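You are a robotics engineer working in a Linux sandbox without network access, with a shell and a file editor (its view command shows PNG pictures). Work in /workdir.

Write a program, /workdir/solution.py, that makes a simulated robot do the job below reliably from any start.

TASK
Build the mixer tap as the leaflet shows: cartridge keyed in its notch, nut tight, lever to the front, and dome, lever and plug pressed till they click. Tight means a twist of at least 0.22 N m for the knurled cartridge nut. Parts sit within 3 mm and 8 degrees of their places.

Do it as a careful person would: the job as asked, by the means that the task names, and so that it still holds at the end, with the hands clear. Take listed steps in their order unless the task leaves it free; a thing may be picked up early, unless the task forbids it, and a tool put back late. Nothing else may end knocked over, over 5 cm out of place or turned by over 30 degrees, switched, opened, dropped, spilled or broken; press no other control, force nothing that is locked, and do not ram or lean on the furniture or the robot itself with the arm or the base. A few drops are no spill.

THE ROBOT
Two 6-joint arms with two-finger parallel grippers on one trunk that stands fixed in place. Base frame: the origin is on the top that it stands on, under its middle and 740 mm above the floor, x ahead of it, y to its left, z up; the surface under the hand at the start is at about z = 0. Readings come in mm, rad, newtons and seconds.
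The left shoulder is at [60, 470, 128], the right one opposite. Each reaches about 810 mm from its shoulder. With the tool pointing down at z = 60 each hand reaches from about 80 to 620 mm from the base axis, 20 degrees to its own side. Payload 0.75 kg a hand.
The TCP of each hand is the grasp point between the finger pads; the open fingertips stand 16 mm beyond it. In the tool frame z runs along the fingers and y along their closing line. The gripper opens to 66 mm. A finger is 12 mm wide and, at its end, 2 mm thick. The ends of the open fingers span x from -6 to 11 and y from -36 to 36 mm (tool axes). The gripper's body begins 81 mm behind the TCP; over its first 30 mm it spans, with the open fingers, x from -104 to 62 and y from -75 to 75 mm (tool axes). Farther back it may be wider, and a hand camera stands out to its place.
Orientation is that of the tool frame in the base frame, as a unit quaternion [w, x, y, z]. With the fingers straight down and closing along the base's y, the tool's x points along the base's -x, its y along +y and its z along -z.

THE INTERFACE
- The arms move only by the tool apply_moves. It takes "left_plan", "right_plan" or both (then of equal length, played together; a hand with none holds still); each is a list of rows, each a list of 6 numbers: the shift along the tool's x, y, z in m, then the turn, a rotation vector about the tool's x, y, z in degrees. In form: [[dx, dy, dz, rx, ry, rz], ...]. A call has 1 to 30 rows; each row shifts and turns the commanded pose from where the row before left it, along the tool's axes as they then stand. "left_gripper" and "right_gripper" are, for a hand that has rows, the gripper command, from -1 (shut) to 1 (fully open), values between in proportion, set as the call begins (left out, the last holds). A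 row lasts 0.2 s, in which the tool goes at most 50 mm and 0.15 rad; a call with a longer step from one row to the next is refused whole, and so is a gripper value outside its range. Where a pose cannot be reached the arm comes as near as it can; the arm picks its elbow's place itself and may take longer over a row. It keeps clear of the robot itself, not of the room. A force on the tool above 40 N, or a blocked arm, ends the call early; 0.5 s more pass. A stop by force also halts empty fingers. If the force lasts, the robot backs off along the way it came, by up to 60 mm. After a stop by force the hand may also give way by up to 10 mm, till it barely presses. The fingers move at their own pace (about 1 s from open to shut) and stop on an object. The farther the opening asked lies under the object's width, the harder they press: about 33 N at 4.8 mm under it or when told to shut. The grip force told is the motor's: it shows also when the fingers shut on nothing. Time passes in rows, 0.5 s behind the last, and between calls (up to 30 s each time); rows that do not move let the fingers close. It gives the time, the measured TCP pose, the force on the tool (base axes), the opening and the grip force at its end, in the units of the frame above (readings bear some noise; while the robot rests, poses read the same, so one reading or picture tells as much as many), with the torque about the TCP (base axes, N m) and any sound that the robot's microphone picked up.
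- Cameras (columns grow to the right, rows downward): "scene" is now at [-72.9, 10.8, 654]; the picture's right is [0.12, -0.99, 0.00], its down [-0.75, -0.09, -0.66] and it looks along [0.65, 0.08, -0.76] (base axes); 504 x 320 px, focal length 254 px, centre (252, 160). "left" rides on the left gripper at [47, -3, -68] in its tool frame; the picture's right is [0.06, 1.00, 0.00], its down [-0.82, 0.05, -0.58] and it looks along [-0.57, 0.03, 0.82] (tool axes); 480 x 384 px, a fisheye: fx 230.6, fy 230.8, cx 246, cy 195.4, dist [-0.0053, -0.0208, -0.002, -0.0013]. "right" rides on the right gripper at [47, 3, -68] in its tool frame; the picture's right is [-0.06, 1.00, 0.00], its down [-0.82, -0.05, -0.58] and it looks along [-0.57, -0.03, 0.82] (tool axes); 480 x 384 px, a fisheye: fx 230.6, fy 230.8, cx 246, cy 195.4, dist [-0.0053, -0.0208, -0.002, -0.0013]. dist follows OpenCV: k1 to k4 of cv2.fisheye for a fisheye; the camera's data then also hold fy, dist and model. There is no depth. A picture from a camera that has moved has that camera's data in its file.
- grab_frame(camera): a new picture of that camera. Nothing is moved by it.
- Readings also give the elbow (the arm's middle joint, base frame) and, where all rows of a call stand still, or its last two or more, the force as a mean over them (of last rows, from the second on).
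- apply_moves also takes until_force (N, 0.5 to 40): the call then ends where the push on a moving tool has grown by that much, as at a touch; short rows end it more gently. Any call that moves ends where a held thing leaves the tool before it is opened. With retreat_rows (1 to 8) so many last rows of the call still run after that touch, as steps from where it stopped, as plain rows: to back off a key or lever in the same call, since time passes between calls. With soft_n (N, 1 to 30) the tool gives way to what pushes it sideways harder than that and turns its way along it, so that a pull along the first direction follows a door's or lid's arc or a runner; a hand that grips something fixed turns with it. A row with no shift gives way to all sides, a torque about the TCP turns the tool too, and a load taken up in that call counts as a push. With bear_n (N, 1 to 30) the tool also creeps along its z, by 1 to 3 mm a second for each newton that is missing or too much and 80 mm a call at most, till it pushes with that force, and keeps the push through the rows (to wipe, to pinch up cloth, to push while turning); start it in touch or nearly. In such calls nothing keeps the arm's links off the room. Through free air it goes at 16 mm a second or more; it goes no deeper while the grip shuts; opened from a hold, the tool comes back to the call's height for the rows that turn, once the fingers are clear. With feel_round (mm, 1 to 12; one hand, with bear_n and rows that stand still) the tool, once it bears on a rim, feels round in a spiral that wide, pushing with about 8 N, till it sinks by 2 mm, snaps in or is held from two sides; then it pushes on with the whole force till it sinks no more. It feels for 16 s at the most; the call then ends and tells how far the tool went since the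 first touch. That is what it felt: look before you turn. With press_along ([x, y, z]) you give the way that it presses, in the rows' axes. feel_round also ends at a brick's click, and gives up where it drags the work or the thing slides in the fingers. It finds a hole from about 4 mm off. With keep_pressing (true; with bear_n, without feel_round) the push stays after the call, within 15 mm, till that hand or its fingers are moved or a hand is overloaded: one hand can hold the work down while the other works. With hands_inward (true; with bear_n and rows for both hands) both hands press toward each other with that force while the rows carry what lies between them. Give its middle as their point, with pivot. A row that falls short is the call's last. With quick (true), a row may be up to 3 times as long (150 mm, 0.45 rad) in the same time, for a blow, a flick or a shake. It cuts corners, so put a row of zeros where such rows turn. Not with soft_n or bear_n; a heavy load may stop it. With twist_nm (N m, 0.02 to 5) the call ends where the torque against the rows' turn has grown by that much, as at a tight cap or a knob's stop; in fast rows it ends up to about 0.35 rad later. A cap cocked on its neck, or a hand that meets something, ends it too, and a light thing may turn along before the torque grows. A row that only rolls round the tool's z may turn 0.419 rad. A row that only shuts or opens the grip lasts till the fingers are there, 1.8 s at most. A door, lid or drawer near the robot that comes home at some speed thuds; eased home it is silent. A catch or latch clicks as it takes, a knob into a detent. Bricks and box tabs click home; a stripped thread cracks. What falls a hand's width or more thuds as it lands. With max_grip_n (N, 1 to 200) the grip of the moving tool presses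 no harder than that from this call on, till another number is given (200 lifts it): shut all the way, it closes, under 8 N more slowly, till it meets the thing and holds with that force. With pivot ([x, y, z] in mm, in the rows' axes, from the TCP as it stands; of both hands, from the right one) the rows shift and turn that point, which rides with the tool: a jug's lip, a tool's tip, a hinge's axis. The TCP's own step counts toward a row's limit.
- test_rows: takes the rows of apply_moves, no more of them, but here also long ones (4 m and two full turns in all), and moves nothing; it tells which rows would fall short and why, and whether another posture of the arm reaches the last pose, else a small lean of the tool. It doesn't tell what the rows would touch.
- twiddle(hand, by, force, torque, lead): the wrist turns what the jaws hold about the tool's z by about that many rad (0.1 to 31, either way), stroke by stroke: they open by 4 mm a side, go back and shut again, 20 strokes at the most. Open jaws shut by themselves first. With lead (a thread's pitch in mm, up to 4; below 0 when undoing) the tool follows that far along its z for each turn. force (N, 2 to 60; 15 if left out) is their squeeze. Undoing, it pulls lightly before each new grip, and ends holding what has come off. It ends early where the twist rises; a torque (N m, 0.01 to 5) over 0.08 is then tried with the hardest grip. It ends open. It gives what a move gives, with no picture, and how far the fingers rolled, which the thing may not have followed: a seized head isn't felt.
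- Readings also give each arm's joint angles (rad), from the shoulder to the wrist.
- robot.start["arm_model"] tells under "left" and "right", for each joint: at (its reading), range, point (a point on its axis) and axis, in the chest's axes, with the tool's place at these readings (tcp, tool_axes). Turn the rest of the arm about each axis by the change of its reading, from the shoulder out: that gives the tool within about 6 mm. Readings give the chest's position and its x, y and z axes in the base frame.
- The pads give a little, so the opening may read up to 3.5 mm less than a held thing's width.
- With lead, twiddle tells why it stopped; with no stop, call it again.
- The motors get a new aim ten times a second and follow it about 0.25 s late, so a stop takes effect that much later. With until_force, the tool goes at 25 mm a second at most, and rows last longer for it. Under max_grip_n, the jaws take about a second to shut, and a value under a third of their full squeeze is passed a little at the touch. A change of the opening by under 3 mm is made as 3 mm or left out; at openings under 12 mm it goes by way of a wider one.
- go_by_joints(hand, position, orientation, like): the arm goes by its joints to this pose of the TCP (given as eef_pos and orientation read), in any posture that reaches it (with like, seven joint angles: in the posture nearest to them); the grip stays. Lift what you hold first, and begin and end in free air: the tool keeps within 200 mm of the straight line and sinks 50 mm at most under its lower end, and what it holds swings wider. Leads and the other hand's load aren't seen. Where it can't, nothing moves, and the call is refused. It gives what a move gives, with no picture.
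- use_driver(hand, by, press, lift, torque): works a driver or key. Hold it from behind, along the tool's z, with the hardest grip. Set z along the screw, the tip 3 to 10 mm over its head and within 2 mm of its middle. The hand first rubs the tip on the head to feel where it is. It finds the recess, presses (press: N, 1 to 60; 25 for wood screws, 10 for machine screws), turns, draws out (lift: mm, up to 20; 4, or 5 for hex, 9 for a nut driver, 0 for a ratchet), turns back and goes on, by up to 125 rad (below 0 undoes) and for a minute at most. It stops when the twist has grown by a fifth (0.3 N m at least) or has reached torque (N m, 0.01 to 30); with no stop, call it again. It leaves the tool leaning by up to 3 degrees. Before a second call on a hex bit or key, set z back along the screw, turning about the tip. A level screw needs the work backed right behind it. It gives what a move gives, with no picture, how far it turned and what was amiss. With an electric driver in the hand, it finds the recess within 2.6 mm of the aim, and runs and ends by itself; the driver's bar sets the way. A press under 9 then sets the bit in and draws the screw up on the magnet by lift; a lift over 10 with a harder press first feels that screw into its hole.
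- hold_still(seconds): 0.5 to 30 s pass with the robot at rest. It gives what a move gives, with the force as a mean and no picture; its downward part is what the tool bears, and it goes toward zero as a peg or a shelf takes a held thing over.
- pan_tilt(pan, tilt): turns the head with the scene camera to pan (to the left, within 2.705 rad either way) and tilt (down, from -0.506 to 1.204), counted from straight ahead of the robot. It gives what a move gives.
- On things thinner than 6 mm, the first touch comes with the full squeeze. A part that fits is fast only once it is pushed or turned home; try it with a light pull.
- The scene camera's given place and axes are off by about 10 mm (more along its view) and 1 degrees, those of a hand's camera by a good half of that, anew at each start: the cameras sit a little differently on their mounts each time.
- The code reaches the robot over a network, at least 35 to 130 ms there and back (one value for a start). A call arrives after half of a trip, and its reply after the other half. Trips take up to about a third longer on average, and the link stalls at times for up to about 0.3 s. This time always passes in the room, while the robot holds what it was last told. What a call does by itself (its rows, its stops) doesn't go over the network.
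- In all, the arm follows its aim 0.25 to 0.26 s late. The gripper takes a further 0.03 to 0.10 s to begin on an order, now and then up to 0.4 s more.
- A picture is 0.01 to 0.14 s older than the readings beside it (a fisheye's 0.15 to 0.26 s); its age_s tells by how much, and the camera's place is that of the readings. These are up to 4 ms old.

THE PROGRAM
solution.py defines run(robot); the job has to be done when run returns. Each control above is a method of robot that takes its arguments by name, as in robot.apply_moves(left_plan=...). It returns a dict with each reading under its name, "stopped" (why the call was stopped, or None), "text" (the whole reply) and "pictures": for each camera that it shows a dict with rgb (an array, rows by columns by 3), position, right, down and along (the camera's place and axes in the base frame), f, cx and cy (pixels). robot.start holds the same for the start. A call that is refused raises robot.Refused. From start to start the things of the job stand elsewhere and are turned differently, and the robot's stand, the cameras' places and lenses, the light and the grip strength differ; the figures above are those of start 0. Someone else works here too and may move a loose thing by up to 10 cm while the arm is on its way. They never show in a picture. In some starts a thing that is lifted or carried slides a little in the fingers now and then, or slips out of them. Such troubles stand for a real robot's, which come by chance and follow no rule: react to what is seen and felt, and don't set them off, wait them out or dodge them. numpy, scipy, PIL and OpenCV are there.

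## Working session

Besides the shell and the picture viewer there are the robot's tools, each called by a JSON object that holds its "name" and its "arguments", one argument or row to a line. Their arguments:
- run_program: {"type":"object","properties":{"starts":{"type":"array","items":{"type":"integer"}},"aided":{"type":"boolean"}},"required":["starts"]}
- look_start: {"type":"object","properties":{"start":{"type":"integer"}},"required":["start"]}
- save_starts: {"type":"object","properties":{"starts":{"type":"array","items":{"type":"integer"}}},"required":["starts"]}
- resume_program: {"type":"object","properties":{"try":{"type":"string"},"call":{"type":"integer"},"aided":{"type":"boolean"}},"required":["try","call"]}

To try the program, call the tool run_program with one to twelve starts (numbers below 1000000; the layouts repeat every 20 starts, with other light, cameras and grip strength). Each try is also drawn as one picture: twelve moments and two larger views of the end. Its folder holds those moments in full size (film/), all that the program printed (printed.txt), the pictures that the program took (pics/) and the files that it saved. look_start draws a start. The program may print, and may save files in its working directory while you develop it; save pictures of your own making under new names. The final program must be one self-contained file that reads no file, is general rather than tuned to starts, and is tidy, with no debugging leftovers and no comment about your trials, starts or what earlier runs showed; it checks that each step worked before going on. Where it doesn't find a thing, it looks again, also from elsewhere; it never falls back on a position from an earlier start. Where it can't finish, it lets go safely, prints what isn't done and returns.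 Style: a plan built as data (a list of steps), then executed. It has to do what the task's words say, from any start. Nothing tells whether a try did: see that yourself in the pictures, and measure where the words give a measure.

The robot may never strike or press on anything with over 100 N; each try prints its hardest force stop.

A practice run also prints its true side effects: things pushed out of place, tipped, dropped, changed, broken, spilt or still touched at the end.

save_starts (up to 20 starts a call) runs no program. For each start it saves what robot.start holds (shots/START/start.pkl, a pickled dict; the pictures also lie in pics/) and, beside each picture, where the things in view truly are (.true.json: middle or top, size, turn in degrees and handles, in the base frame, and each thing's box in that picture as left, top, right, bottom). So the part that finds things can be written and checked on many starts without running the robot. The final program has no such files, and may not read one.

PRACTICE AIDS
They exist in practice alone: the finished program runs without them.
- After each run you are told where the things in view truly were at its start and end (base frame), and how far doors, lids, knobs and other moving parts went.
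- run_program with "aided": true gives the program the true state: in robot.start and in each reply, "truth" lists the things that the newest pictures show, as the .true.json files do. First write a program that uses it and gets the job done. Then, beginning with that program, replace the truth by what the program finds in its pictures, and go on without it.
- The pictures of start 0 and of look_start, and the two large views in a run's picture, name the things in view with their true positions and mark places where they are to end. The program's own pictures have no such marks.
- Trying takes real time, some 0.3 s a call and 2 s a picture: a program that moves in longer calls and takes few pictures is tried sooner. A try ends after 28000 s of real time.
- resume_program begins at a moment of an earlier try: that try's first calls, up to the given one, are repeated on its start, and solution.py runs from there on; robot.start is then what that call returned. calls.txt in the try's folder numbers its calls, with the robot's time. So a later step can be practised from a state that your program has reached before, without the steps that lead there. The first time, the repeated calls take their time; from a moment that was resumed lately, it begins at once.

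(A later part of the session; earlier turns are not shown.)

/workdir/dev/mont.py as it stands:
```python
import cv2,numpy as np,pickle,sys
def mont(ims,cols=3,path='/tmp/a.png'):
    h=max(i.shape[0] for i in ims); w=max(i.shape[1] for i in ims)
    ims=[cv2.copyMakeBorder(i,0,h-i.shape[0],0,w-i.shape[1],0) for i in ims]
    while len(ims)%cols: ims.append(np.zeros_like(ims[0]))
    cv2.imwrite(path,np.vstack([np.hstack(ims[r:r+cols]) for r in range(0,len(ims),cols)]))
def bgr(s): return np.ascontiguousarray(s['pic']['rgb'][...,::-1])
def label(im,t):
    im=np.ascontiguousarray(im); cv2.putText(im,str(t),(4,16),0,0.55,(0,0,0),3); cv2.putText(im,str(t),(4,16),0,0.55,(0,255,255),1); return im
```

```bash
cd /workdir; cat src/g_build.py; cat dev/harness.py dev/vv.py
```

```text
# ------------------------------------------------------------------ the job

# grip: the radius at which the pads hold a part, and between which heights; lean: the best
# lean of the hand; yaws: how the part may be turned on the tap; entry: the height of its
# underside where it first meets the tap; way: the heights through which it is lowered;
# seat: where it ends; top: the opening and the height at which the fingertips press on it;
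# finish: what makes it fast.
Step = namedtuple("Step", "name grip lean yaws entry way seat top finish")
PLAN = [
    Step("black ring", (28.4, -1, 12), 15, None, 124, (120, 114, 100, 70, 48), 24, (48, 12), "slide"),
    Step("white ring", (28.4, -3.5, 6), 15, None, 124, (120, 114, 100, 70, 50), 36, (48, 6), "slide"),
    Step("spout", (28.6, 7, 50), 15, (135, 150, 165, 180), 124, (120, 114, 100, 80, 60, 45), 42, (48, 50), "slide"),
    Step("white ring", (28.4, -3.5, 6), 15, None, 124, (120, 114, 106, 99), 92, (48, 6), "slide"),
    Step("cartridge", (17, 23, 40), 15, (180,), 124, (119, 112, 104), 92, (14, 55), "seat"),
    Step("nut", (24.5, 4, 19), 10, None, 144, (134, 126, 120), 116, None, "screw"),
    Step("dome", (29, 18, 36), 10, None, 161, (150, 138, 130, 120, 110, 104), 98.6, (32, 45.3), "click"),
    Step("lever", (20.7, 4, 26), 10, (180,), 162, (159, 155, 151), 148, (24, 25.6), "click"),
    Step("plug", (8.9, 7.5, 13), 10, None, 174, (172, 170), 166, (0, 14.6), "click"),
]
SPOUT_YAW, LEVER_YAW = 270, 180
NUT_TWIST = 0.42
ATTEMPTS = 3
BOARD_TILES = grid(np.arange(-64.0, 200, 64), span(320, 64), [BOARD_TOP, 20])
TABLE_TILES = np.array([tile for tile in grid(np.arange(-192.0, 260, 64), span(448, 64), [0])
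                        if not (-40 < tile[0] < 150 and abs(tile[1]) < 250)])


class Job(Workbench):
    """Builds the tap, one step of the plan after the other."""

    def survey(self, steps, views=()):
        """Find the parts for these steps; the first one may already be on the tap."""
        step, names = steps[0], [step.name for step in steps]
        views, tiles = list(views), BOARD_TILES
        for stops in (SURVEY, WIDE_SURVEY):
            views += self.tour(stops)
            self.find_loose(views, names, tiles)
            if sum(part.name == step.name and not part.fitted for part in self.parts) == names.count(step.name):
                return
            part = Part(step.name, upright(0, 0, step.seat))
            near = [view for view in views if view.registered and np.hypot(*view.camera[:2, 3]) < 220]
            for yaw in step.yaws or (0,):
                if near and self.inspect(near, step, part, yaw):
                    self.parts.append(part)
                    return
            tiles = np.vstack([BOARD_TILES, TABLE_TILES])

    def next_part(self, step):
        parts = [part for part in self.parts if part.name == step.name and not part.fitted]
        if not parts:
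            raise Trouble(f"the {step.name} is nowhere to be seen")
        return min(parts, key=lambda part: np.hypot(*part.pose[:2, 3]))

    def on_tap(self, step, part):
        return np.linalg.norm(part.pose[:2, 3] - self.axis()) < 4 and part.pose[2, 3] < max(step.way[1], step.way[-1] + 2) \
            and tilt_of(part.pose) < 12

    # -- taking a part

    def plan_grip(self, step, part):
        """Choose the arm, its hold on the part, and the part's yaw on the tap."""
        options, lowest = [], ground_at(part.pose[:3, 3]) + 1.5 - part.pose[2, 3]
        for arm in self.arms:
            outward = [self.outward(arm, place) for place in (part.pose[:2, 3], self.axis())]
            for yaw, lean in grid(np.arange(-180, 180, 10), np.arange(0, 36, 5)):
                hold = grip_pose(step, yaw, lean, lowest)
                for end in step.yaws or [outward[1] - yaw]:
                    over = upright(*self.axis(), step.entry + 25, end) @ hold
                    cost = 0.6 * abs(lean - step.lean) + 0.06 * abs(wrap(yaw_of(part.pose) + yaw - outward[0])) \
                        + 0.08 * abs(wrap(end + yaw - outward[1])) + 0.4 * self.strain(arm, over) \
                        + 0.4 * self.strain(arm, raised(part.pose @ hold, 50))
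                    if step.name == "cartridge":
                        cost += 0.15 * abs(wrap(yaw - 180))
                    elif part.shape.bars:
                        cost += 0.15 * abs(abs(abs(yaw) - 90) - 90)
                    options.append((cost, arm, hold, end))
        hand, best = hand_points(min(2 * step.grip[0] + 22, OPEN)), None
        solids = np.vstack([self.solids(part), part.solids()[1:]])
        for cost, arm, hold, end in sorted(options, key=lambda option: option[0]):
            if best is not None and cost > best[0]:
                break
            take, put = part.pose @ hold, upright(*self.axis(), step.entry, end) @ hold
            if any(arm.solve(T) is None for T in (take, raised(take, 55), put, raised(put, 25))):
                continue
            room = min(clearance(carry(raised(take, up), hand), solids) for up in (0, 25, 50))
            cost += 2 * max(10 - room, 0)
            if room > 0 and (best is None or cost < best[0]):
                best = (cost, arm, hold, end)
                best_room = room  #dev
        if best is None:
            raise Trouble(f"there is no way to take the {step.name}")
        self.note("plan", step.name, best[1].side, "cost", round(best[0]), "room", round(best_room), "end", round(best[3]), "hand yaw", round(wrap(yaw_of(part.pose @ best[2]) + 180)), "lean", round(180 - tilt_of(best[2])))  #dev
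        return best[1:]

    def take(self, step, part):
        """Pick a part up. Gives the arm and the yaw that the part is to have on the tap."""
        arm, hold, end = self.plan_grip(step, part)
        depth = part.shape.height - step.grip[1] if step.name != "cartridge" else 20
        arm.set_grip(min(2 * step.grip[0] + 22, OPEN))
        self.travel(arm, raised(part.pose @ hold, depth + 40))
        self.spot(arm, part, 12)
        arm.go(raised(part.pose @ hold, depth + 12))
        self.spot(arm, part, 6)
        arm.go(raised(part.pose @ hold, depth + 5), within=1.5)
        if not arm.go(part.pose @ hold, within=1.3):
            raise Trouble(f"the fingers met something beside the {step.name}")
        self.spot(arm, part, 4)
        if np.linalg.norm(difference(part.pose @ hold, arm.tool())[:3]) > 2:
            arm.go(part.pose @ hold, within=1.3)
        self.note("   at", difference(part.pose @ hold, arm.tool()))  #dev
        arm.set_grip(0)
        self.note("   shut", arm.width, arm.reply[arm.side + "_grip_force"], difference(part.pose @ hold, arm.tool()))  #dev
        arm.load, part.in_hand = part, inverse(arm.tool()) @ part.pose
        self.check_hold(arm)
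        if abs(arm.width - 2 * step.grip[0] + 1) > 3.5:
            raise Trouble(f"the {step.name} was not gripped across its middle")
        for lift in (10, 15, 15, 15) if step.name == "spout" else (12, 20):
            if not arm.go(upright(*(part.pose[:3, 3] + UP * lift), yaw_of(part.pose)) @ inverse(part.in_hand), free=False):
                raise Trouble(f"the {step.name} could not be lifted")
            self.check_hold(arm)
        return arm, end

    def let_go(self, arm, rise):
        """Open the hand a little and draw it straight up."""
        part, arm.load = arm.load, None
        if part is not None:
            part.pose, part.in_hand = arm.tool() @ part.in_hand, None
        arm.set_grip(min(arm.width + 14, OPEN))
        while rise > 5 and arm.solve(raised(arm.tool(), rise)) is None:
            rise -= 5
        arm.go(raised(arm.tool(), rise))

    def put_down(self, arm):
        """Stand what the hand holds on a free spot of the board."""
        part, options = arm.load, []
        points = np.vstack([hand_points(OPEN)] + part.hulls(part.in_hand))
        now, solids = arm.tool() @ part.in_hand, self.solids(part)
        for x, y, turn in grid(np.arange(-30, 150, 20), span(240, 20), span(90, 45)):
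            target = upright(x, y, BOARD_TOP + 1, yaw_of(now) + turn) @ inverse(part.in_hand)
            room = min(clearance(carry(target, points), solids), 25)
            options.append((room - 0.03 * np.hypot(x - now[0, 3], y - now[1, 3]) - 0.03 * abs(turn), target))
        for _, target in sorted(options, key=lambda option: -option[0]):
            if arm.solve(target) is not None and arm.solve(raised(target, 40)) is not None:
                target = raised(target, max(BOARD_TOP + 1 - carry(target, points)[:, 2].min(), 0))
                self.travel(arm, raised(target, 15))
                arm.go(target, free=False)
                break
        self.let_go(arm, 50)

    def clear_hands(self, step):
        """After a mishap: put down what is held and take both hands home."""
        for arm in self.arms:
            arm.set_grip(0 if arm.load is not None else arm.width, max_grip_n=200)
            if arm.load is not None:
                arm.load.pose = arm.tool() @ arm.load.in_hand
                low = arm.load.pose[2, 3] < ground_at(arm.load.pose[:3, 3]) + 12
                if arm.width > 4 and not low and not self.on_tap(step, arm.load):
                    self.put_down(arm)
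                else:
                    self.let_go(arm, 40)
        for arm in sorted(self.arms, key=lambda arm: abs(arm.tool()[1, 3])):
            self.route(arm, self.home(arm))
            arm.anchor()

    # -- putting it on

    def aim(self, arm, z, yaw, shift=(0, 0)):
        return upright(*(self.axis() + shift), z, yaw) @ inverse(arm.load.in_hand)

    def height(self, arm):
        return (arm.tool() @ arm.load.in_hand)[2, 3]

    def thread(self, step, arm, end, shift):
        """Line the held part up with the tap and lower it. Tells whether it went on."""
        arm.go(self.aim(arm, step.entry + 10, end, shift))
        arm.go(self.aim(arm, step.entry + 6, end, shift))
        self.find_axis(self.check_hold(arm))
        arm.go(self.aim(arm, step.entry + 3, end, shift), within=1.2)
        self.state(arm, "over")  #dev
        for z in step.way:
            went = arm.go(self.aim(arm, z, end, shift if z > step.entry - 6 else (0, 0)), free=False)
            self.state(arm, f"down {z}")  #dev
            if went and self.height(arm) > z + 2.5:
                went = arm.go(self.aim(arm, z - 1.5, end, shift), free=False)
                self.state(arm, f"again {z}")  #dev
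            if not went or self.height(arm) > z + 3:
                return False
            if z == step.way[1]:
                self.check_hold(arm)
                if self.height(arm) > z + 3:
                    return False
        return True

    def state(self, arm, what):  #dev
        where = arm.tool() @ arm.load.in_hand  #dev
        self.note("   ", what, where[:3, 3] - [*self.axis(), 0], "tilt", round(tilt_of(where), 1), "yaw", round(yaw_of(where), 1), "F", arm.force, "w", arm.width)  #dev

    def put_on(self, step, part):
        arm, end = self.take(step, part)
        self.travel(arm, self.aim(arm, step.entry + 22, end))
        self.find_axis(self.check_hold(arm))
        for shift in np.vstack([np.zeros((2, 2)), 1.3 * heading(np.array([0, 180, 90, 270]))[:, :2]]):
            if self.thread(step, arm, end, shift):
                break
            arm.go(self.aim(arm, max(self.height(arm), step.entry) + 8, end), free=False)
            self.check_hold(arm)
        else:
            raise Trouble(f"the {step.name} does not go on")
        if step.finish == "click":
            snaps = arm.snaps
            for force in (0, 4, 8, 12, 15):
                z = self.height(arm)
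                went = arm.push(self.aim(arm, z - 2, end), force, np.r_[self.axis(), z])
                self.state(arm, f"push {force}")  #dev
                if not went or arm.snaps > snaps:
                    break
            part.snapped = arm.snaps > snaps
            arm.go(arm.tool(), free=False)
        self.let_go(arm, max(step.entry + 25 - arm.tool()[2, 3], 25) if step.entry < 150 else 30)
        self.check_place(arm, step, part)

    def check_place(self, arm, step, part):
        if not self.inspect([self.look(arm, "check " + step.name)], step, part, yaw_of(part.pose)) or not self.on_tap(step, part):
            raise Trouble(f"the {step.name} is not on the tap")

    # -- making it fast

    def press(self, step, part, forces):
        """Press a part down with the fingertips, ever harder, till it is home."""
        (width, top), options = step.top, []
        low = max(part.pose[2, 3] + top, 50)
        for arm, lean in product(self.arms, (5, 10, 15, 20, 25)):
            hold = hand_pose((0, 0, 0), self.outward(arm, self.axis()), lean) @ pose((-9, 0, -16))
            over = pose((*self.axis(), max(low, step.entry) + 25)) @ hold
            if arm.solve(over) is not None:
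                options.append((lean + self.strain(arm, over) + 0.02 * np.linalg.norm(arm.tool()[:3, 3] - over[:3, 3]), arm, hold))
        _, arm, hold = min(options, key=lambda option: option[0])

        def tips_at(z):
            return pose((*self.axis(), z)) @ hold

        def tips():
            return (arm.tool() @ inverse(hold))[2, 3]

        self.travel(arm, tips_at(max(low, step.entry) + 22))
        self.find_axis(self.look(arm, "press " + step.name))
        arm.set_grip(width)
        arm.go(tips_at(low + 9))
        arm.go(tips_at(low + 4), within=1.2)
        snaps = arm.snaps
        for force in forces:
            z = tips()
            went = arm.push(tips_at(max(z - 2, 50)), force, np.r_[self.axis(), z])
            self.note("   press", force, (arm.tool() @ inverse(hold))[:3, 3] - [*self.axis(), top], arm.force, arm.width)  #dev
            home = step.finish != "click" and tips() < step.seat + top + 1 and z - tips() < 0.4
            if not went or arm.snaps > snaps or home:
                break
        part.snapped |= arm.snaps > snaps
        arm.go(tips_at(tips() + 8), free=False)
        self.let_go(arm, max(step.entry + 25 - arm.tool()[2, 3], 15))
        self.check_place(arm, step, part)

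    def slide(self, step, part):
        if part.pose[2, 3] > step.seat + 5:
            self.press(step, part, (0, 2, 4, 4, 6, 6, 6, 6))

    def seat(self, step, part):
        self.press(step, part, (0, 0, 4, 8, 12, 15, 18, 21, 24, 27, 30, 33, 36))

    def click(self, step, part):
        if not part.snapped:
            self.press(step, part, (0, 0, 4, 8, 12, 16, 20, 24, 28, 32, 36, 42, 48))
        if not part.snapped:
            raise Trouble(f"the {step.name} has not clicked")

    def screw(self, step, part):
        """Turn the nut down stroke by stroke with the wrist's roll, then tighten it."""
        def around(arm, z):
            return hand_pose((*self.axis(), z + 19), self.outward(arm, self.axis()), 0)

        def roll(angle, **options):
            return arm.play([np.r_[arm.command[:5], angle]], rests=2, **options)

        arm = min(self.arms, key=lambda arm: self.strain(arm, around(arm, 150)) - 0.05 * self.outward(arm, self.axis()))
        arm.set_grip(62)
        self.travel(arm, around(arm, step.entry + 10))
        self.find_axis(self.look(arm, "screw"))
        for stroke in range(9):
            z = max(part.pose[2, 3] - stroke, step.seat)
            arm.go(around(arm, z + 5))
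            roll(-2.8)
            arm.go(hand_pose((*self.axis(), z + 19), yaw_of(arm.tool()) + 180, 0), within=1.2)
            arm.set_grip(0, max_grip_n=20)
            loose = all(roll(angle, twist_nm=0.3) for angle in (-1.4, 0, 1.4, 2.7))
            self.note("   stroke", stroke, loose, arm.joints[5], arm.width, arm.force, arm.reply[arm.side + "_torque"], arm.tool()[:3, 3], self.robot.true("nut", part.pose))  #dev
            tight = False
            for _ in range(0 if loose else 10):
                roll(arm.command[5] + 0.02)
                self.note("   tighten", arm.command[5] - arm.joints[5], arm.joints[5], arm.reply[arm.side + "_torque"])  #dev
                tight = abs(arm.reply[arm.side + "_torque"][2]) > NUT_TWIST
                if tight:
                    break
            arm.set_grip(62, max_grip_n=200)
            if tight:
                break
        self.let_go(arm, 35)
        self.check_place(arm, step, part)
        if not tight:
            raise Trouble("the nut does not come tight")

    def fit(self, steps):
        """Carry out the first of these steps."""
        step = steps[0]
        for attempt in range(ATTEMPTS):
            try:
                if attempt:
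                    self.clear_hands(step)
                    self.survey(steps)
                part = self.next_part(step)
                if not self.on_tap(step, part):
                    self.put_on(step, part)
                getattr(self, step.finish)(step, part)
                if part.pose[2, 3] - step.seat > (5 if step.finish == "slide" else 2) or tilt_of(part.pose) > 6:
                    raise Trouble(f"the {step.name} does not sit in its place")
                part.pose, part.fitted = upright(*self.axis(), step.seat, yaw_of(part.pose)), True
                self.guide = part if step.name in ("cartridge", "lever") else self.guide
                return
            except (Trouble, self.robot.Refused) as trouble:
                print(f"{step.name}: {trouble}")
                self.note("TROUBLE", step.name, trouble)  #dev
        raise Trouble(f"the {step.name} could not be fitted")

    # -- pointing the spout

    def swivel(self):
        """Swing the spout round with the fingers astride its tube."""
        spout = next(part for part in self.parts if part.name == "spout")
        hand = hand_points(52)

        def astride(yaw, lean):
            return upright(*self.axis(), spout.pose[2, 3], yaw) @ hand_pose((122, 0, 62), 180, lean)

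        def reach(arm, lean, yaw):
            solids = self.solids(spout)
            for end in np.r_[np.arange(yaw, SPOUT_YAW - 2, 5 if yaw < SPOUT_YAW else -5), SPOUT_YAW]:
                joints = arm.solve(astride(end, lean))
                if joints is None or joints[4] < 0.55 or arm.solve(raised(astride(end, lean), 55)) is None \
                        or clearance(carry(astride(end, lean), hand), solids) < 8:
                    break
                yaw = end
            return yaw

        for _ in range(5):
            yaw = yaw_of(spout.pose) % 360
            options = [(abs(reach(arm, lean, yaw) - SPOUT_YAW) + 0.2 * abs(lean - 15) + 0.1 * self.strain(arm, astride(yaw, lean)), arm, lean)
                       for arm, lean in product(self.arms, (5, 10, 15, 20, 25))]
            _, arm, lean = min(options, key=lambda option: option[0])
            end = reach(arm, lean, yaw)
            self.note("swivel", arm.side, lean, yaw, end)  #dev
            arm.set_grip(52)
            self.travel(arm, raised(astride(yaw, lean), 55))
            self.check_turn(arm, spout)
            yaw = yaw_of(spout.pose) % 360
            arm.go(astride(yaw, lean))
            arm.set_grip(30)
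            path = [arm.solve(astride(turn, lean), arm.joints[5]) for turn in np.linspace(yaw, end, int(abs(end - yaw) / 4) + 2)[1:]]
            arm.follow([joints for joints in path if joints is not None], free=False)
            arm.go(astride(end, lean), free=False)
            arm.set_grip(23)
            self.note("   swept", arm.force, arm.width, difference(arm.tool(), astride(end, lean)))  #dev
            arm.set_grip(50)
            spout.pose = upright(*spout.pose[:3, 3], end)
            arm.go(raised(arm.tool(), 50))
            self.check_turn(arm, spout)
            if abs(wrap(yaw_of(spout.pose) - SPOUT_YAW)) < 3:
                return
        raise Trouble("the spout does not point to the right")

    def check_turn(self, arm, part):
        """Look which way a fitted spout or lever points."""
        turns = part.pose @ np.array([upright(0, 0, 0, yaw) for yaw in span(16, 1)])
        find = track(self.sight(self.look(arm, "turn " + part.name), part), part.shape, part.pose, turns,
                     np.diag([0.7, 0.7, 0.7, 0.5, 0.5, 4]) ** 2)
        self.note("   turn", part.name, round(yaw_of(find.pose), 1), round(find.hits), round(find.share, 2), round(find.merit, 2), self.robot.true(part.name, find.pose))  #dev
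        part.pose = upright(*part.pose[:3, 3], yaw_of(find.pose))


def run(robot):
    robot = Spy(robot)  #dev
    job, steps = Job(robot), list(PLAN)
    try:
        job.survey(steps, job.calibrate())
        while steps:
            save(job, f"step{len(PLAN) - len(steps)}")  #dev
            job.fit(steps)
            steps.pop(0)
        save(job, "swivel")  #dev
        job.swivel()
    except (Trouble, robot.Refused) as trouble:
        print(f"Stopped: {trouble}. Not done:", ", ".join([step.name for step in steps] + ["pointing the spout"]))
    job.clear_hands((steps or PLAN)[0])
import pickle, os, sys, time, numpy as np
np.set_printoptions(precision=2,suppress=True,linewidth=200)
NAMES={'black base ring':'black ring','white slide ring':'white ring','swivel spout':'spout','blue tap cartridge':'cartridge','knurled cartridge nut':'nut','chrome dome':'dome','tap lever':'lever','red lever plug':'plug'}
class Spy:
    """development only: counts and logs the calls"""
    def __init__(s,robot,n=0):
        s.__dict__.update(robot=robot,n=n,last=robot.start,truth=robot.start.get('truth'),f=open('log.txt','a'),k=0,picture=None,g=open('replies.txt','a'))
        s.y0=([t['centre'][1] for t in s.truth or [] if t['name']=='tap body']+[None])[0]
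    def log(s,*a):
        print(f'[{s.n} {s.last.get("time_s",0):.0f}s]',*a,file=s.f,flush=True)
    def __getattr__(s,name):
        t=getattr(s.robot,name)
        if name in('start','Refused'): return t
        def call(**kw):
            s.n+=1
            r=t(**kw)
            if r.get('truth'): s.truth=r['truth']
            if name=='grab_frame': s.picture=r['pictures'][kw['camera']]
            else:
                s.last=r
                print(f'#{s.n}',name,{k:(np.round(v,4).tolist() if 'plan' in k else v) for k,v in kw.items()},'\n',r['text'].split('truth')[0],file=s.g,flush=True)
                head=[l for l in r['text'].split('\n') if not l.startswith(('left','right','chest','head pan','time_s','truth','stops so far'))]
                if head or r['stopped']: s.log('   >>',name,{k:v for k,v in kw.items() if 'plan' not in k},r['stopped'],'|',' '.join(head)[:500])
            return r
        return call
    def keep(s,tag,view=None,**what):
        s.k+=1
        small=dict(camera=view.camera,clear=np.packbits(view.clear>0.5),white=view.white,registered=view.registered)
        pickle.dump(dict(tag=tag,pic=s.picture,truth=s.truth,n=s.n,small=small,y0=s.y0,**what),open(f'v{s.k:03d}.pkl','wb'))
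        return s.k
    def true(s,name,T):
        from core import carry,yaw_of,wrap
        if not s.truth or s.y0 is None: return ''
        ts=[t for t in s.truth if NAMES.get(t['name'])==name]
        if not ts: return 'TRUE unseen'
        def miss(t): return carry(T,{'spout':(71,0,42.5),'lever':(37,0,19),'cartridge':(2,0,34.5)}.get(name,(0,0,t['size'][2]/2)))-np.array(t['centre'])+[275,s.y0,0]
        t=min(ts,key=lambda t:np.linalg.norm(miss(t)))
        return f"| ERR {miss(t).round(1)} tilt {t['tilt']}"+(f" dyaw {wrap(yaw_of(T)-t['yaw']+(0 if name=='spout' else 90)):.0f}" if name in('spout','lever','cartridge') else '')
def save(job,name):
    r=job.robot;job.robot=None
    for a in job.arms:a.robot=None
    pickle.dump((job,r.n,r.y0),open(f'ck_{name}.pkl','wb'));job.robot=r
    for a in job.arms:a.robot=r
    r.log('CHECKPOINT',name,'call',r.n)
def restore(robot,path):
    job,n,y0=pickle.load(open(path,'rb'));job.robot=Spy(robot,n);job.robot.y0=y0
    for a in job.arms:
        a.robot=job.robot
        if a.side+'_eef_pos' in robot.start:
            d=np.linalg.norm(np.array(robot.start[a.side+'_eef_pos'])-a.reply[a.side+'_eef_pos'])
            if d>3 and a.reply['time_s']==max(b.reply['time_s'] for b in job.arms): raise SystemExit(f'replay differs by {d} mm')
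    return job
def true_parts(truth):
    from core import upright,pose,rotation,carry
    y0=[t for t in truth if t['name']=='tap body'][0]['centre'][1];out=[]
    for t in truth:
        n={'black base ring':'black ring','white slide ring':'white ring','swivel spout':'spout','blue tap cartridge':'cartridge','knurled cartridge nut':'nut','chrome dome':'dome','tap lever':'lever','red lever plug':'plug'}.get(t['name'])
        if not n: continue
        c=np.array(t['centre'])-[275,y0,0];yaw=t['yaw']-(90 if n in('cartridge','lever') else 0)
        off={'spout':(71,0,42.5),'lever':(37,0,19),'cartridge':(2,0,34.5)}.get(n,(0,0,t['size'][2]/2))
        T=pose(c,rotation((0,0,yaw))@rotation((0,t['tilt'] if n in('spout','lever') else 0,0)))@pose(-np.array(off))
        out.append((n,T))
    return out
def tell(robot,*names):
    y0=[t for t in robot.start['truth'] if t['name']=='tap body'] if robot.start.get('truth') else None
    for t in robot.truth or []:
        if any(n in t['name'] for n in names): robot.log('      TRUE',t['name'],t['centre'],t['yaw'],t['tilt'],t['foot_top_z'],{k:v for k,v in t.items() if k not in('name','centre','yaw','tilt','foot_top_z','size','box')})
from core import *
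from mont import *
import glob,os
np.set_printoptions(precision=2,suppress=True,linewidth=200)
def unpack(s):
    if 'small' in s:
        v=s['view']=View(s['pic']);m=s['small'];v.camera,v.white,v.registered=m['camera'],m['white'],m['registered']
        v.clear=np.unpackbits(m['clear']).reshape(v.clear.shape).astype(np.float32)
    return s
def load(run,k):
    d=glob.glob(f'/workdir/runs/{run}*')[0] if not os.path.isdir(str(run)) else run
    return unpack(pickle.load(open(f'{d}/v{k:03d}.pkl','rb')))
def loadall(run):
    d=glob.glob(f'/workdir/runs/{run}*')[0]
    return {int(f[-7:-4]):unpack(pickle.load(open(f,'rb'))) for f in sorted(glob.glob(d+'/v*.pkl'))}
def img(s): return np.ascontiguousarray(s['pic']['rgb'][...,::-1])
def samp(s,P):
    u=s['view'].seen(P).astype(np.float32); return cv2.remap(img(s),u[...,0],u[...,1],cv2.INTER_CUBIC)
def plane(s,o,e,f,s0,s1,z0,z1,sc=6):
    a,z=np.meshgrid(np.arange(s0,s1,1/sc),np.arange(z1,z0,-1/sc))
    im=samp(s,np.array(o)+a[...,None]*np.array(e)+z[...,None]*np.array(f))
    for zz in range(int(np.ceil(z0/5))*5,int(z1),5):
        y=int((z1-zz)*sc);cv2.line(im,(0,y),(8 if zz%10 else 16,y),(0,255,0));cv2.line(im,(im.shape[1]-8,y),(im.shape[1],y),(0,255,0))
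        if zz%10==0:cv2.putText(im,str(zz),(0,y-2),0,.4,(0,0,255))
    for ss in range(int(np.ceil(s0/5))*5,int(s1),5):
        x=int((ss-s0)*sc);cv2.line(im,(x,0),(x,6 if ss%10 else 12),(0,255,0))
        if ss%10==0:cv2.putText(im,str(ss),(x-8,24),0,.35,(0,0,255))
    return im
def side(s,xy,z0,z1,r,sc=6):
    p=s['view'].camera[:3,3];d=unit(np.array([xy[0]-p[0],xy[1]-p[1],0]))
    return plane(s,[*xy,0],[d[1],-d[0],0],UP,-r,r,z0,z1,sc)
def top(s,xy,z,r,sc=6,ry=None): return plane(s,[*xy,z],[0,-1,0],[1,0,0],-(ry or r),ry or r,-r,r,sc)
def over(s,outs,scale=2,box=None,col=((0,255,0),(255,0,255),(0,255,255),(255,255,0)),mask=False,view=None,flip=True):
    v=view or s['view'];im=img(s)
    if mask is not False:
        m=v.clear if mask is True else mask
        im=im.copy();im[...,0]=np.where(m>0,im[...,0],im[...,0]//2+100)
    im=cv2.resize(im,None,fx=scale,fy=scale,interpolation=cv2.INTER_CUBIC)
    for o,c in zip(outs,col*9):
        for u in (v.seen(o[:,:3])+.5)*scale-.5:
            if np.abs(u).max()<5000: cv2.circle(im,tuple((u*16).astype(int)),14,c,-1,cv2.LINE_AA,4)
    if box is not None:
        if len(box)==2: u=v.seen(np.array(box[0],float)).astype(int);box=[u[0]-box[1],u[1]-box[1],u[0]+box[1],u[1]+box[1]]
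        im=im[max(0,box[1])*scale:max(1,box[3])*scale,max(0,box[0])*scale:max(1,box[2])*scale]
    return np.ascontiguousarray(im[::-1,::-1]) if flip else im
def outl(s,name,T): return placed(T,SHAPES[name].outline(carry(inverse(T),s['view'].camera[:3,3])))
```

```bash
cd /workdir; ls runs | tail -12; grep -v "survey\|route\|found\| look " runs/031_start4/log.txt | cut -c1-220 | sed -n '/CHECKPOINT step5/,$p' | head -150
```

```text
029_start17
029_start19
029_start3
029_start4
029_start6
030_start0
031_start1
031_start11
031_start12
031_start17
031_start4
031_start6
[267 325s] CHECKPOINT step5 call 267
[267 325s] plan nut right cost 0 room 44 end 13 hand yaw 50 lean 10
[271 332s]    spot [ -29.69 -220.2    12.06] [ 0.37 -0.53 -0.29  0.15 -0.03  0.13] 63 0.71 0.69 | ERR [ 0.2 -0.2 -0.4] tilt 0
[273 334s]    spot [ -29.73 -220.15   12.15] [-0.03  0.05  0.09  0.16  0.    0.16] 61 0.66 0.64 | ERR [ 0.2 -0.2 -0.4] tilt 0
[276 336s]    spot [ -29.47 -219.87   12.09] [ 0.26  0.28 -0.05  0.26 -0.06  0.06] 65 0.67 0.65 | ERR [ 0.4  0.1 -0.4] tilt 0
[276 336s]    at [-0.32 -0.21 -0.09  0.46 -0.03  0.04]
[277 338s]    shut 48.9 32.4 [-0.04  0.37  0.72  0.64  0.16 -0.59]
[278 338s]    hold 48.9 [-0.14 -0.41  0.2  -0.08 -0.14 -0.  ] 58 0.67 0.65 tilt 0.9 | ERR [ 0.9 -0.  -0.5] tilt 0
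[280 339s]    hold 48.9 [-0.14  0.04  0.19  0.13 -0.09 -0.07] 56 0.64 0.62 tilt 0.0 | ERR [ 0.2  0.6 -0.7] tilt 1
[282 341s]    hold 48.9 [ 0.02  0.09 -0.07 -0.21 -0.27  0.09] 53 0.61 0.59 tilt 0.3 | ERR [ 0.1  0.5 -0.4] tilt 1
[285 346s]    hold 48.9 [ 0.26 -0.14 -0.45  0.15  0.14 -0.05] 55 0.63 0.61 tilt 0.2 | ERR [-0.9  0.1  0.5] tilt 1
[285 346s]    axis cartridge [-0.15 -0.01 92.27] 25 0.58
[288 348s]    hold 48.9 [-0.34  0.04  0.55 -0.22 -0.26  0.06] 55 0.64 0.61 tilt 0.4 | ERR [-0.5  0.5  0.4] tilt 1
[288 348s]    axis cartridge [-0.56 -0.32 92.13] 20 0.54
[289 350s]     over [  0.17  -0.23 146.46] tilt 0.1 yaw 13.4 F [2.3 2.5 2.3] w 48.9
[290 351s]     down 134 [  0.43   0.5  135.12] tilt 0.2 yaw 13.4 F [0.8 1.2 2.5] w 48.9
[291 352s]     down 126 [  0.29   0.23 126.18] tilt 0.1 yaw 13.4 F [1.2 2.4 2.3] w 48.9
[292 352s]    hold 48.9 [ 0.89 -0.06 -0.84  1.33  2.9  -0.6 ] 38 0.64 0.61 tilt 3.2 | ERR [-0.8 -0.5  1.4] tilt 1
[293 353s]     down 120 [  0.11  -0.   121.22] tilt 0.6 yaw 13.5 F [3.01 9.9  0.5 ] w 48.9
[296 356s]    inspect nut [ -0.63  -0.47 121.5 ] tilt 0.5 yaw 13.5 47 0.74 [0.7  0.71 0.25 0.15] | ERR [-0.7 -0.4  1. ] tilt 0
[299 359s]    axis cartridge [-0.02  0.73 91.76] 41 0.57
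[307 381s]    stroke 0 True 2.691000207513626 47.8 [ 1.42  2.05 -4.13] [-0.02, -0.2, 0.08] [ -0.32   0.57 140.8 ] | ERR [-0.7  0.6  2. ] tilt 0
[317 411s]    stroke 1 True 2.691000086673107 48.3 [2.08 3.81 1.58] [-0.05, 0.04, 0.07] [  0.22   2.71 137.6 ] | ERR [-0.7  0.6  3. ] tilt 0
[327 441s]    stroke 2 True 2.6859999232081893 48.3 [-0.03  0.38 -1.11] [-0.02, 0.14, 0.05] [ -0.5    0.45 135.88] | ERR [-0.7  0.6  5. ] tilt 0
[335 466s]    >> apply_moves {'twist_nm': 0.3} stopped in row 10 (right hand): the torque grew by the amount asked; the commanded pose is now the measured one | stopped in row 10 (right hand): the torque grew by the amou
[335 466s]    stroke 3 False 0.9649998805752882 48.1 [1.91 5.   3.  ] [-0.23, 0.0, -0.43] [  0.43   0.71 135.25] | ERR [-0.7 -1.4  6. ] tilt 0
[336 467s]    tighten 0.02200000980947414 0.9629998707658141 [0.28, -0.02, -0.09]
[337 468s]    tighten 0.0419999389495429 0.9629999416257453 [0.41, -0.08, 0.14]
[338 469s]    tighten 0.06200007784163741 0.9629998027336508 [0.35, -0.1, 0.34]
[339 470s]    tighten 0.06399979288289392 0.9810000876923943 [0.2, -0.08, 0.54]
[343 474s]    inspect nut [ -0.7    0.46 116.63] tilt 1.0 yaw 13.4 45 0.72 [0.69 0.69 0.28 0.23] | ERR [-0.5 -0.6  1.1] tilt 0
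[343 474s] CHECKPOINT step6 call 343
[343 474s] plan dome right cost 0 room 15 end 13 hand yaw 49 lean 10
[347 480s]    spot [  44.9  -118.03   12.  ] [ 0.18 -0.26 -0.56  0.16  0.09 -0.2 ] 99 0.76 0.75 | ERR [-0.1  0.   0. ] tilt 0
[349 481s]    spot [  45.01 -118.25   12.02] [ 0.11 -0.22  0.01  0.08 -0.15  0.04] 93 0.73 0.71 | ERR [-0.  -0.2  0. ] tilt 0
[355 487s]    spot [  45.31 -118.58   12.62] [ 0.3  -0.33  0.6  -0.09 -0.19  0.01] 80 0.72 0.7 | ERR [ 0.2 -0.5  0.6] tilt 0
[355 487s]    at [ 0.14 -0.18  1.36  0.09 -0.21 -0.46]
[356 488s]    shut 56.7 32.5 [ 0.62  0.    1.99  0.07 -0.39 -0.66]
[357 488s]    hold 56.7 [ 0.07  0.55  0.13 -0.22  0.06  0.05] 68 0.67 0.65 tilt 0.1 | ERR [ 0.8 -0.4  0.4] tilt 0
[359 490s]    hold 56.7 [-0.27 -0.06  0.17  0.07 -0.28 -0.01] 63 0.62 0.6 tilt 0.1 | ERR [ 0.4 -0.5 -0.4] tilt 0
[361 491s]    hold 56.7 [ 0.02  0.17  0.08 -0.14  0.03  0.05] 61 0.6 0.58 tilt 0.2 | ERR [ 0.5 -0.7 -0.2] tilt 0
[363 494s]    hold 56.7 [ 0.19 -0.04 -0.18 -0.03  0.17  0.01] 72 0.7 0.68 tilt 0.4 | ERR [-0.5 -0.1 -0.1] tilt 0
[363 494s]    axis cartridge [-0.02  0.73 91.76] 0 0.0
[366 497s]    hold 56.7 [-0.07 -0.07  0.09  0.12 -0.05 -0.03] 73 0.72 0.7 tilt 0.1 | ERR [-0.3 -0.5 -0.1] tilt 0
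[366 497s]    axis cartridge [ 0.2   1.06 91.99] 2 0.17
[368 499s]     over [  0.32   0.29 164.85] tilt 0.0 yaw 13.7 F [1.8 3.5 3.4] w 56.7
[369 500s]     down 150 [  0.02   0.45 152.79] tilt 0.3 yaw 13.9 F [2.01 4.5  3.2 ] w 56.7
[370 501s]     again 150 [ -0.16   0.91 149.7 ] tilt 0.3 yaw 13.8 F [1.81 5.1  2.1 ] w 56.7
[371 502s]     down 138 [ -0.35   1.21 141.01] tilt 0.3 yaw 13.8 F [0.7 1.1 3.1] w 56.7
[372 503s]     again 138 [  0.49   0.86 139.55] tilt 0.3 yaw 13.8 F [1.  1.7 1.9] w 56.7
[373 503s]    hold 56.7 [ 0.01  0.02 -0.07 -0.02 -0.01 -0.  ] 72 0.71 0.69 tilt 0.3 | ERR [-0.6 -0.5  0.7] tilt 0
[374 504s]     down 130 [  0.04   0.71 133.11] tilt 0.4 yaw 13.8 F [0.8 0.6 3.1] w 56.7
[375 505s]     again 130 [  0.16   0.95 132.35] tilt 0.4 yaw 13.8 F [1.5 1.6 2.9] w 56.7
[376 506s]     down 120 [  0.34   0.71 124.68] tilt 0.5 yaw 13.9 F [-0.2  1.3  2.4] w 56.7
[377 507s]     again 120 [  0.31   0.95 123.47] tilt 0.4 yaw 14.1 F [1.4 0.7 3.2] w 56.7
[379 509s]    hold 56.7 [ 0.78  0.06 -0.2  -0.03  1.67  0.  ] 75 0.76 0.74 tilt 1.4 | ERR [-0.4  0.3 -0.2] tilt 1
[382 511s]    hold 56.7 [-0.05 -0.06  0.08  0.02 -0.03 -0.01] 71 0.73 0.7 tilt 0.7 | ERR [-0.9 -0.4  0.8] tilt 1
[382 511s]    axis cartridge [-0.02  0.73 91.76] 0 0.0
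[383 512s]     over [  0.07   0.23 165.52] tilt 0.2 yaw 13.8 F [1.4 1.7 1.4] w 56.7
[384 513s]     down 150 [ -0.18   0.01 151.94] tilt 0.1 yaw 13.8 F [1.8 2.  2.8] w 56.7
[385 514s]     down 138 [  0.31   0.98 141.6 ] tilt 0.2 yaw 13.8 F [1.3 1.2 2.8] w 56.7
[386 515s]     again 138 [  0.23   0.48 137.47] tilt 0.1 yaw 13.8 F [1.8 3.7 3.1] w 56.7
[387 515s]    hold 56.7 [ 0.02 -0.   -0.08  0.11  0.05 -0.03] 66 0.68 0.66 tilt 0.2 | ERR [-0.9  0.2  0.6] tilt 0
[388 516s]     down 130 [  0.25   1.26 133.44] tilt 0.4 yaw 13.7 F [1.2 2.2 5.2] w 56.7
[389 518s]     again 130 [  0.25   1.42 133.04] tilt 0.4 yaw 13.7 F [0.  1.3 5.4] w 56.7
[391 519s]    hold 56.7 [ 1.22 -0.04 -0.29  0.09  3.    0.03] 66 0.72 0.7 tilt 2.5 | ERR [-0.4  0.2  0.4] tilt 3
[394 521s]    hold 56.7 [ 0.01 -0.02  0.02  0.1   0.05 -0.04] 68 0.74 0.72 tilt 0.4 | ERR [-0.2  0.4  0. ] tilt 0
[394 521s]    axis cartridge [-0.02  0.73 91.76] 0 0.0
[396 523s]     over [  1.24   0.01 163.03] tilt 0.2 yaw 13.6 F [-2.  -2.6 -1.4] w 56.7
[397 524s]     down 150 [  0.73  -0.3  151.39] tilt 0.2 yaw 13.7 F [1.2 2.5 2.6] w 56.7
[398 526s]     down 138 [  0.91   0.21 140.07] tilt 0.2 yaw 13.9 F [1.8 1.4 2.5] w 56.7
[399 526s]    hold 56.7 [-0.01  0.04  0.03 -0.07  0.03  0.03] 72 0.78 0.75 tilt 0.1 | ERR [-0.3 -0.   0. ] tilt 0
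[400 527s]     down 130 [  0.55   1.02 134.57] tilt 0.4 yaw 13.9 F [1.2 1.2 5.2] w 56.7
[401 528s]     again 130 [  0.48   1.68 133.72] tilt 0.5 yaw 14.0 F [-1.5  1.4  5.4] w 56.7
[403 529s]    hold 56.7 [ 0.93 -0.12 -0.24  0.26  2.37 -0.06] 67 0.72 0.7 tilt 1.9 | ERR [-1.3 -0.1  0.1] tilt 2
[406 531s]    hold 56.7 [-0.03 -0.   -0.01 -0.02 -0.02 -0.01] 71 0.77 0.74 tilt 0.5 | ERR [-0.6 -0.2  0.8] tilt 0
[406 531s]    axis cartridge [-0.02  0.73 91.76] 0 0.0
[409 534s]     over [ -1.34  -0.58 163.37] tilt 0.3 yaw 13.6 F [2.4 3.8 2.3] w 56.7
[410 535s]     down 150 [ -0.53   0.6  152.95] tilt 0.3 yaw 13.6 F [-0.1  1.9  2.2] w 56.7
[411 536s]     again 150 [ -1.82   0.65 150.98] tilt 0.2 yaw 13.7 F [1.9 2.1 2.1] w 56.7
[412 538s]     down 138 [ -0.23   0.83 141.47] tilt 0.2 yaw 13.6 F [0.3 1.7 3.2] w 56.7
[413 538s]     again 138 [ -1.63   0.78 138.3 ] tilt 0.1 yaw 13.8 F [2.3 3.1 2.5] w 56.7
[414 538s]    hold 56.7 [ 0.04 -0.01 -0.01 -0.01  0.03  0.  ] 72 0.77 0.75 tilt 0.1 | ERR [-0.7 -0.6  0.3] tilt 0
[415 540s]     down 130 [ -0.24   1.01 134.76] tilt 0.4 yaw 14.0 F [-0.2  1.5  4.6] w 56.7
[416 541s]     again 130 [ -0.43   0.72 133.39] tilt 0.3 yaw 14.0 F [2.1 2.8 2.4] w 56.7
[418 542s]    hold 56.7 [ 0.28 -0.07 -0.11  0.17  0.86 -0.07] 66 0.71 0.69 tilt 0.4 | ERR [-0.6  0.   0.1] tilt 0
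[421 544s]    hold 56.7 [ 0.   -0.    0.02 -0.05 -0.    0.02] 67 0.72 0.7 tilt 0.4 | ERR [-0.3 -0.5  0.4] tilt 0
[421 544s]    axis cartridge [-0.02  0.73 91.76] 0 0.0
[422 545s]     over [ -0.07   1.87 165.47] tilt 0.4 yaw 13.7 F [1.2 0.8 2.6] w 56.7
[423 546s]     down 150 [ -0.43   0.81 152.23] tilt 0.4 yaw 13.7 F [0.9 2.  2.5] w 56.7
[424 548s]     down 138 [ -0.14   0.93 141.88] tilt 0.5 yaw 14.0 F [0.9 1.3 2.6] w 56.7
[425 548s]     again 138 [  0.15   1.51 139.89] tilt 0.4 yaw 14.0 F [ 0.8 -0.2  2.4] w 56.7
[426 548s]    hold 56.7 [ 0.1   0.07 -0.15 -0.12 -0.01  0.05] 67 0.72 0.7 tilt 0.4 | ERR [-0.1 -0.   0. ] tilt 0
[427 550s]     down 130 [  0.21   1.71 135.14] tilt 0.5 yaw 14.0 F [1.5 0.4 5.4] w 56.7
[428 550s]     again 130 [  0.55   2.45 134.39] tilt 0.7 yaw 14.0 F [0.9 1.2 5.6] w 56.7
[430 552s]    hold 56.7 [ 0.83 -0.16 -0.18  0.35  2.41 -0.2 ] 69 0.73 0.71 tilt 1.8 | ERR [-0.6 -0.4 -0.5] tilt 2
[433 554s]    hold 56.7 [ 0.01  0.   -0.03  0.04  0.01 -0.03] 72 0.76 0.73 tilt 0.2 | ERR [-0.8  0.   0.1] tilt 0
[433 554s]    axis cartridge [-0.02  0.73 91.76] 0 0.0
[434 555s]     over [  0.4   -1.   164.24] tilt 0.2 yaw 13.6 F [1.6 2.9 2.8] w 56.7
[435 557s]     down 150 [ -0.66   0.59 152.43] tilt 0.2 yaw 13.7 F [1.3 2.5 2.8] w 56.7
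[436 558s]     down 138 [  0.47   1.05 141.73] tilt 0.4 yaw 14.0 F [1.  1.1 3.3] w 56.7
[437 559s]     again 138 [ -0.07   0.07 140.08] tilt 0.2 yaw 14.0 F [0.8 3.1 2.5] w 56.7
[438 559s]    hold 56.7 [ 0.09  0.07 -0.09 -0.14  0.06  0.08] 70 0.74 0.72 tilt 0.2 | ERR [-0.2 -0.3  0.3] tilt 0
[439 560s]     down 130 [  0.27   1.17 135.43] tilt 0.4 yaw 14.0 F [1.3 0.2 5.5] w 56.7
[440 561s]     again 130 [  0.1    0.12 132.45] tilt 0.3 yaw 13.9 F [1.3 2.  2.1] w 56.4
[441 562s]     down 120 [  0.06   0.69 125.47] tilt 0.6 yaw 14.2 F [0.8 0.6 2.3] w 56.4
[442 563s]     again 120 [ -0.35   0.39 123.76] tilt 0.5 yaw 14.2 F [0.5 1.  2.4] w 56.4
[444 565s]    hold 56.4 [ 0.73 -0.15 -0.2   0.2   2.05 -0.18] 72 0.77 0.75 tilt 1.3 | ERR [-1.1 -0.6 -0.4] tilt 1
[444 565s] TROUBLE dome the dome does not go on
[483 616s] plan dome right cost 0 room 19 end 3 hand yaw 59 lean 10
[487 624s]    spot [  -8.06 -137.92   11.56] [ 0.57  0.29 -0.56  0.58 -0.41  0.28] 99 0.76 0.75 | ERR [ 0.8  0.1 -0.4] tilt 0
[489 626s]    spot [  -8.22 -138.23   11.93] [-0.16 -0.3   0.37  0.09 -0.02 -0.06] 94 0.73 0.72 | ERR [ 0.6 -0.2 -0.1] tilt 0
[492 628s]    spot [  -8.23 -138.11   12.25] [-0.01  0.12  0.32 -0.01  0.23 -0.09] 80 0.71 0.7 | ERR [ 0.7 -0.1  0.3] tilt 0
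[492 628s]    at [ 0.65  0.01  0.63 -0.2   0.25  0.18]
[493 630s]    shut 55.1 32.5 [ 0.77 -0.04  1.13 -0.13  0.26 -0.11]
[494 630s]    hold 55.1 [-0.08  0.6  -0.12 -0.03 -0.09 -0.04] 73 0.71 0.69 tilt 0.2 | ERR [ 0.2 -0.8  0.4] tilt 0
[496 631s]    hold 55.1 [ 0.11  0.18 -0.05 -0.25  0.12  0.09] 68 0.67 0.65 tilt 0.8 | ERR [ 0.2 -0.2 -0.1] tilt 1
[498 633s]    hold 55.1 [-0.04  0.07  0.06 -0.07 -0.04  0.02] 69 0.68 0.66 tilt 0.3 | ERR [-0.2 -0.6  0.1] tilt 0
[500 637s]    hold 55.1 [ 0.07 -0.06 -0.    0.06  0.06 -0.02] 75 0.73 0.71 tilt 0.3 | ERR [-0.5  0.2  0.3] tilt 0
[500 637s]    axis cartridge [-0.02  0.73 91.76] 0 0.0
[503 639s]    hold 55.1 [-0.04  0.01  0.05 -0.02 -0.02 -0.  ] 76 0.74 0.72 tilt 0.1 | ERR [-0.8  0.2 -0.1] tilt 0
[503 639s]    axis cartridge [-0.02  0.73 91.76] 0 0.0
[505 641s]     over [ -0.51  -0.68 163.23] tilt 0.3 yaw 3.1 F [-2.41 -4.6  -3.4 ] w 55.1
[506 642s]     down 150 [  0.18   0.87 152.14] tilt 0.2 yaw 3.2 F [1.31 4.5  2.6 ] w 55.1
[507 643s]     down 138 [  0.68   0.22 135.85] tilt 0.1 yaw 3.5 F [-1.2 -2.4 -0.4] w 55.1
[508 643s]    hold 55.1 [ 0.02 -0.02 -0.08  0.03  0.03 -0.01] 77 0.75 0.73 tilt 0.2 | ERR [-0.3  0.   1.2] tilt 0
[509 644s]     down 130 [  0.72   0.53 130.59] tilt 0.2 yaw 3.3 F [1.3 1.1 3.4] w 55.1
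[510 646s]     down 120 [ -0.18   0.65 120.99] tilt 0.2 yaw 3.3 F [2.5 2.6 2.1] w 55.1
[511 647s]     down 110 [  0.    -0.11 110.16] tilt 0.3 yaw 3.3 F [0.8 2.6 2.4] w 55.1
[512 648s]     down 104 [  0.18   0.08 103.65] tilt 0.3 yaw 3.3 F [1.4 1.6 2.8] w 55.1
[513 649s]     push 0 [  0.02  -0.05 100.88] tilt 0.1 yaw 3.3 F [-0.6  -1.48  1.29] w 55.1
[514 650s]     push 4 [ 0.51  0.38 99.99] tilt 0.1 yaw 3.3 F [ 0.02 -0.08 14.84] w 55.1
[515 652s]    >> apply_moves {} None | heard: snap
[515 652s]     push 8 [ 0.31 -0.02 98.99] tilt 0.1 yaw 3.3 F [-0.68 -1.25 19.13] w 54.8
[519 656s]    inspect dome [-0.2   1.04 98.73] tilt 0.3 yaw 3.4 79 0.75 [0.73 0.7  0.19 0.22 0.19 0.2  0.2 ] | ERR [-0.2 -0.1 -0.3] tilt 0
[519 656s] CHECKPOINT step7 call 519
[519 656s] plan lever right cost 11 room 13 end 180 hand yaw 114 lean 10
[523 663s]    spot [145.58 -62.64  22.41] [ 0.65  1.43  0.69  5.37 -0.83 -0.87] 71 0.71 0.69 | ERR [-0.5  0.7 -4. ] tilt 10 dyaw 0
[525 664s]    spot [144.82 -64.23  22.07] [-0.75 -1.59 -0.33 -4.23  1.94  1.53] 59 0.6 0.58 | ERR [ 0.1 -0.1 -1.4] tilt 10 dyaw 1
[530 669s]    spot [144.16 -63.7   21.56] [-0.67  0.53 -0.51 -0.3   0.79 -0.29] 59 0.57 0.55 | ERR [-0.6  0.4 -1.8] tilt 10 dyaw 1
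[530 669s]    at [ 0.2   0.61 -0.42 -0.17  0.63 -0.45]
[531 671s]    shut 41.3 33.1 [-0.43  1.39  0.95 -0.14  0.81 -0.28]
[532 671s]    hold 41.3 [ 0.15 -0.19 -0.16  1.57  2.16  2.47] 44 0.52 0.5 tilt 9.3 | ERR [ 0.2 -0.4 -1.6] tilt 8 dyaw -0
[534 672s]    hold 41.3 [ 0.06 -0.04 -0.09  1.01  0.01 -0.22] 44 0.53 0.51 tilt 0.9 | ERR [-0.  -0.9 -1.3] tilt 2 dyaw -0
[536 674s]    hold 41.3 [-0.09 -0.09  0.17  0.92 -0.32  0.16] 39 0.47 0.45 tilt 0.5 | ERR [-0.8 -0.4 -2. ] tilt 2 dyaw -1
[538 680s]    hold 41.3 [ 0.29 -0.17 -0.25  0.27  1.55 -1.1 ] 47 0.56 0.54 tilt 1.6 | ERR [-0.9 -0.1 -1.4] tilt 3 dyaw 0
[538 680s]    axis cartridge [ 0.13  1.25 91.99] 23 0.65
[541 682s]    hold 41.3 [ 0.34 -0.01 -0.38  0.03  0.33  0.11] 44 0.52 0.5 tilt 0.2 | ERR [-1.1 -0.3 -1.3] tilt 3 dyaw 1
[541 682s]    axis cartridge [-0.11  1.11 91.8 ] 8 0.65
[543 684s]     over [  0.    -0.7  164.41] tilt 0.1 yaw -179.9 F [2.81 5.8  1.5 ] w 41.3
```

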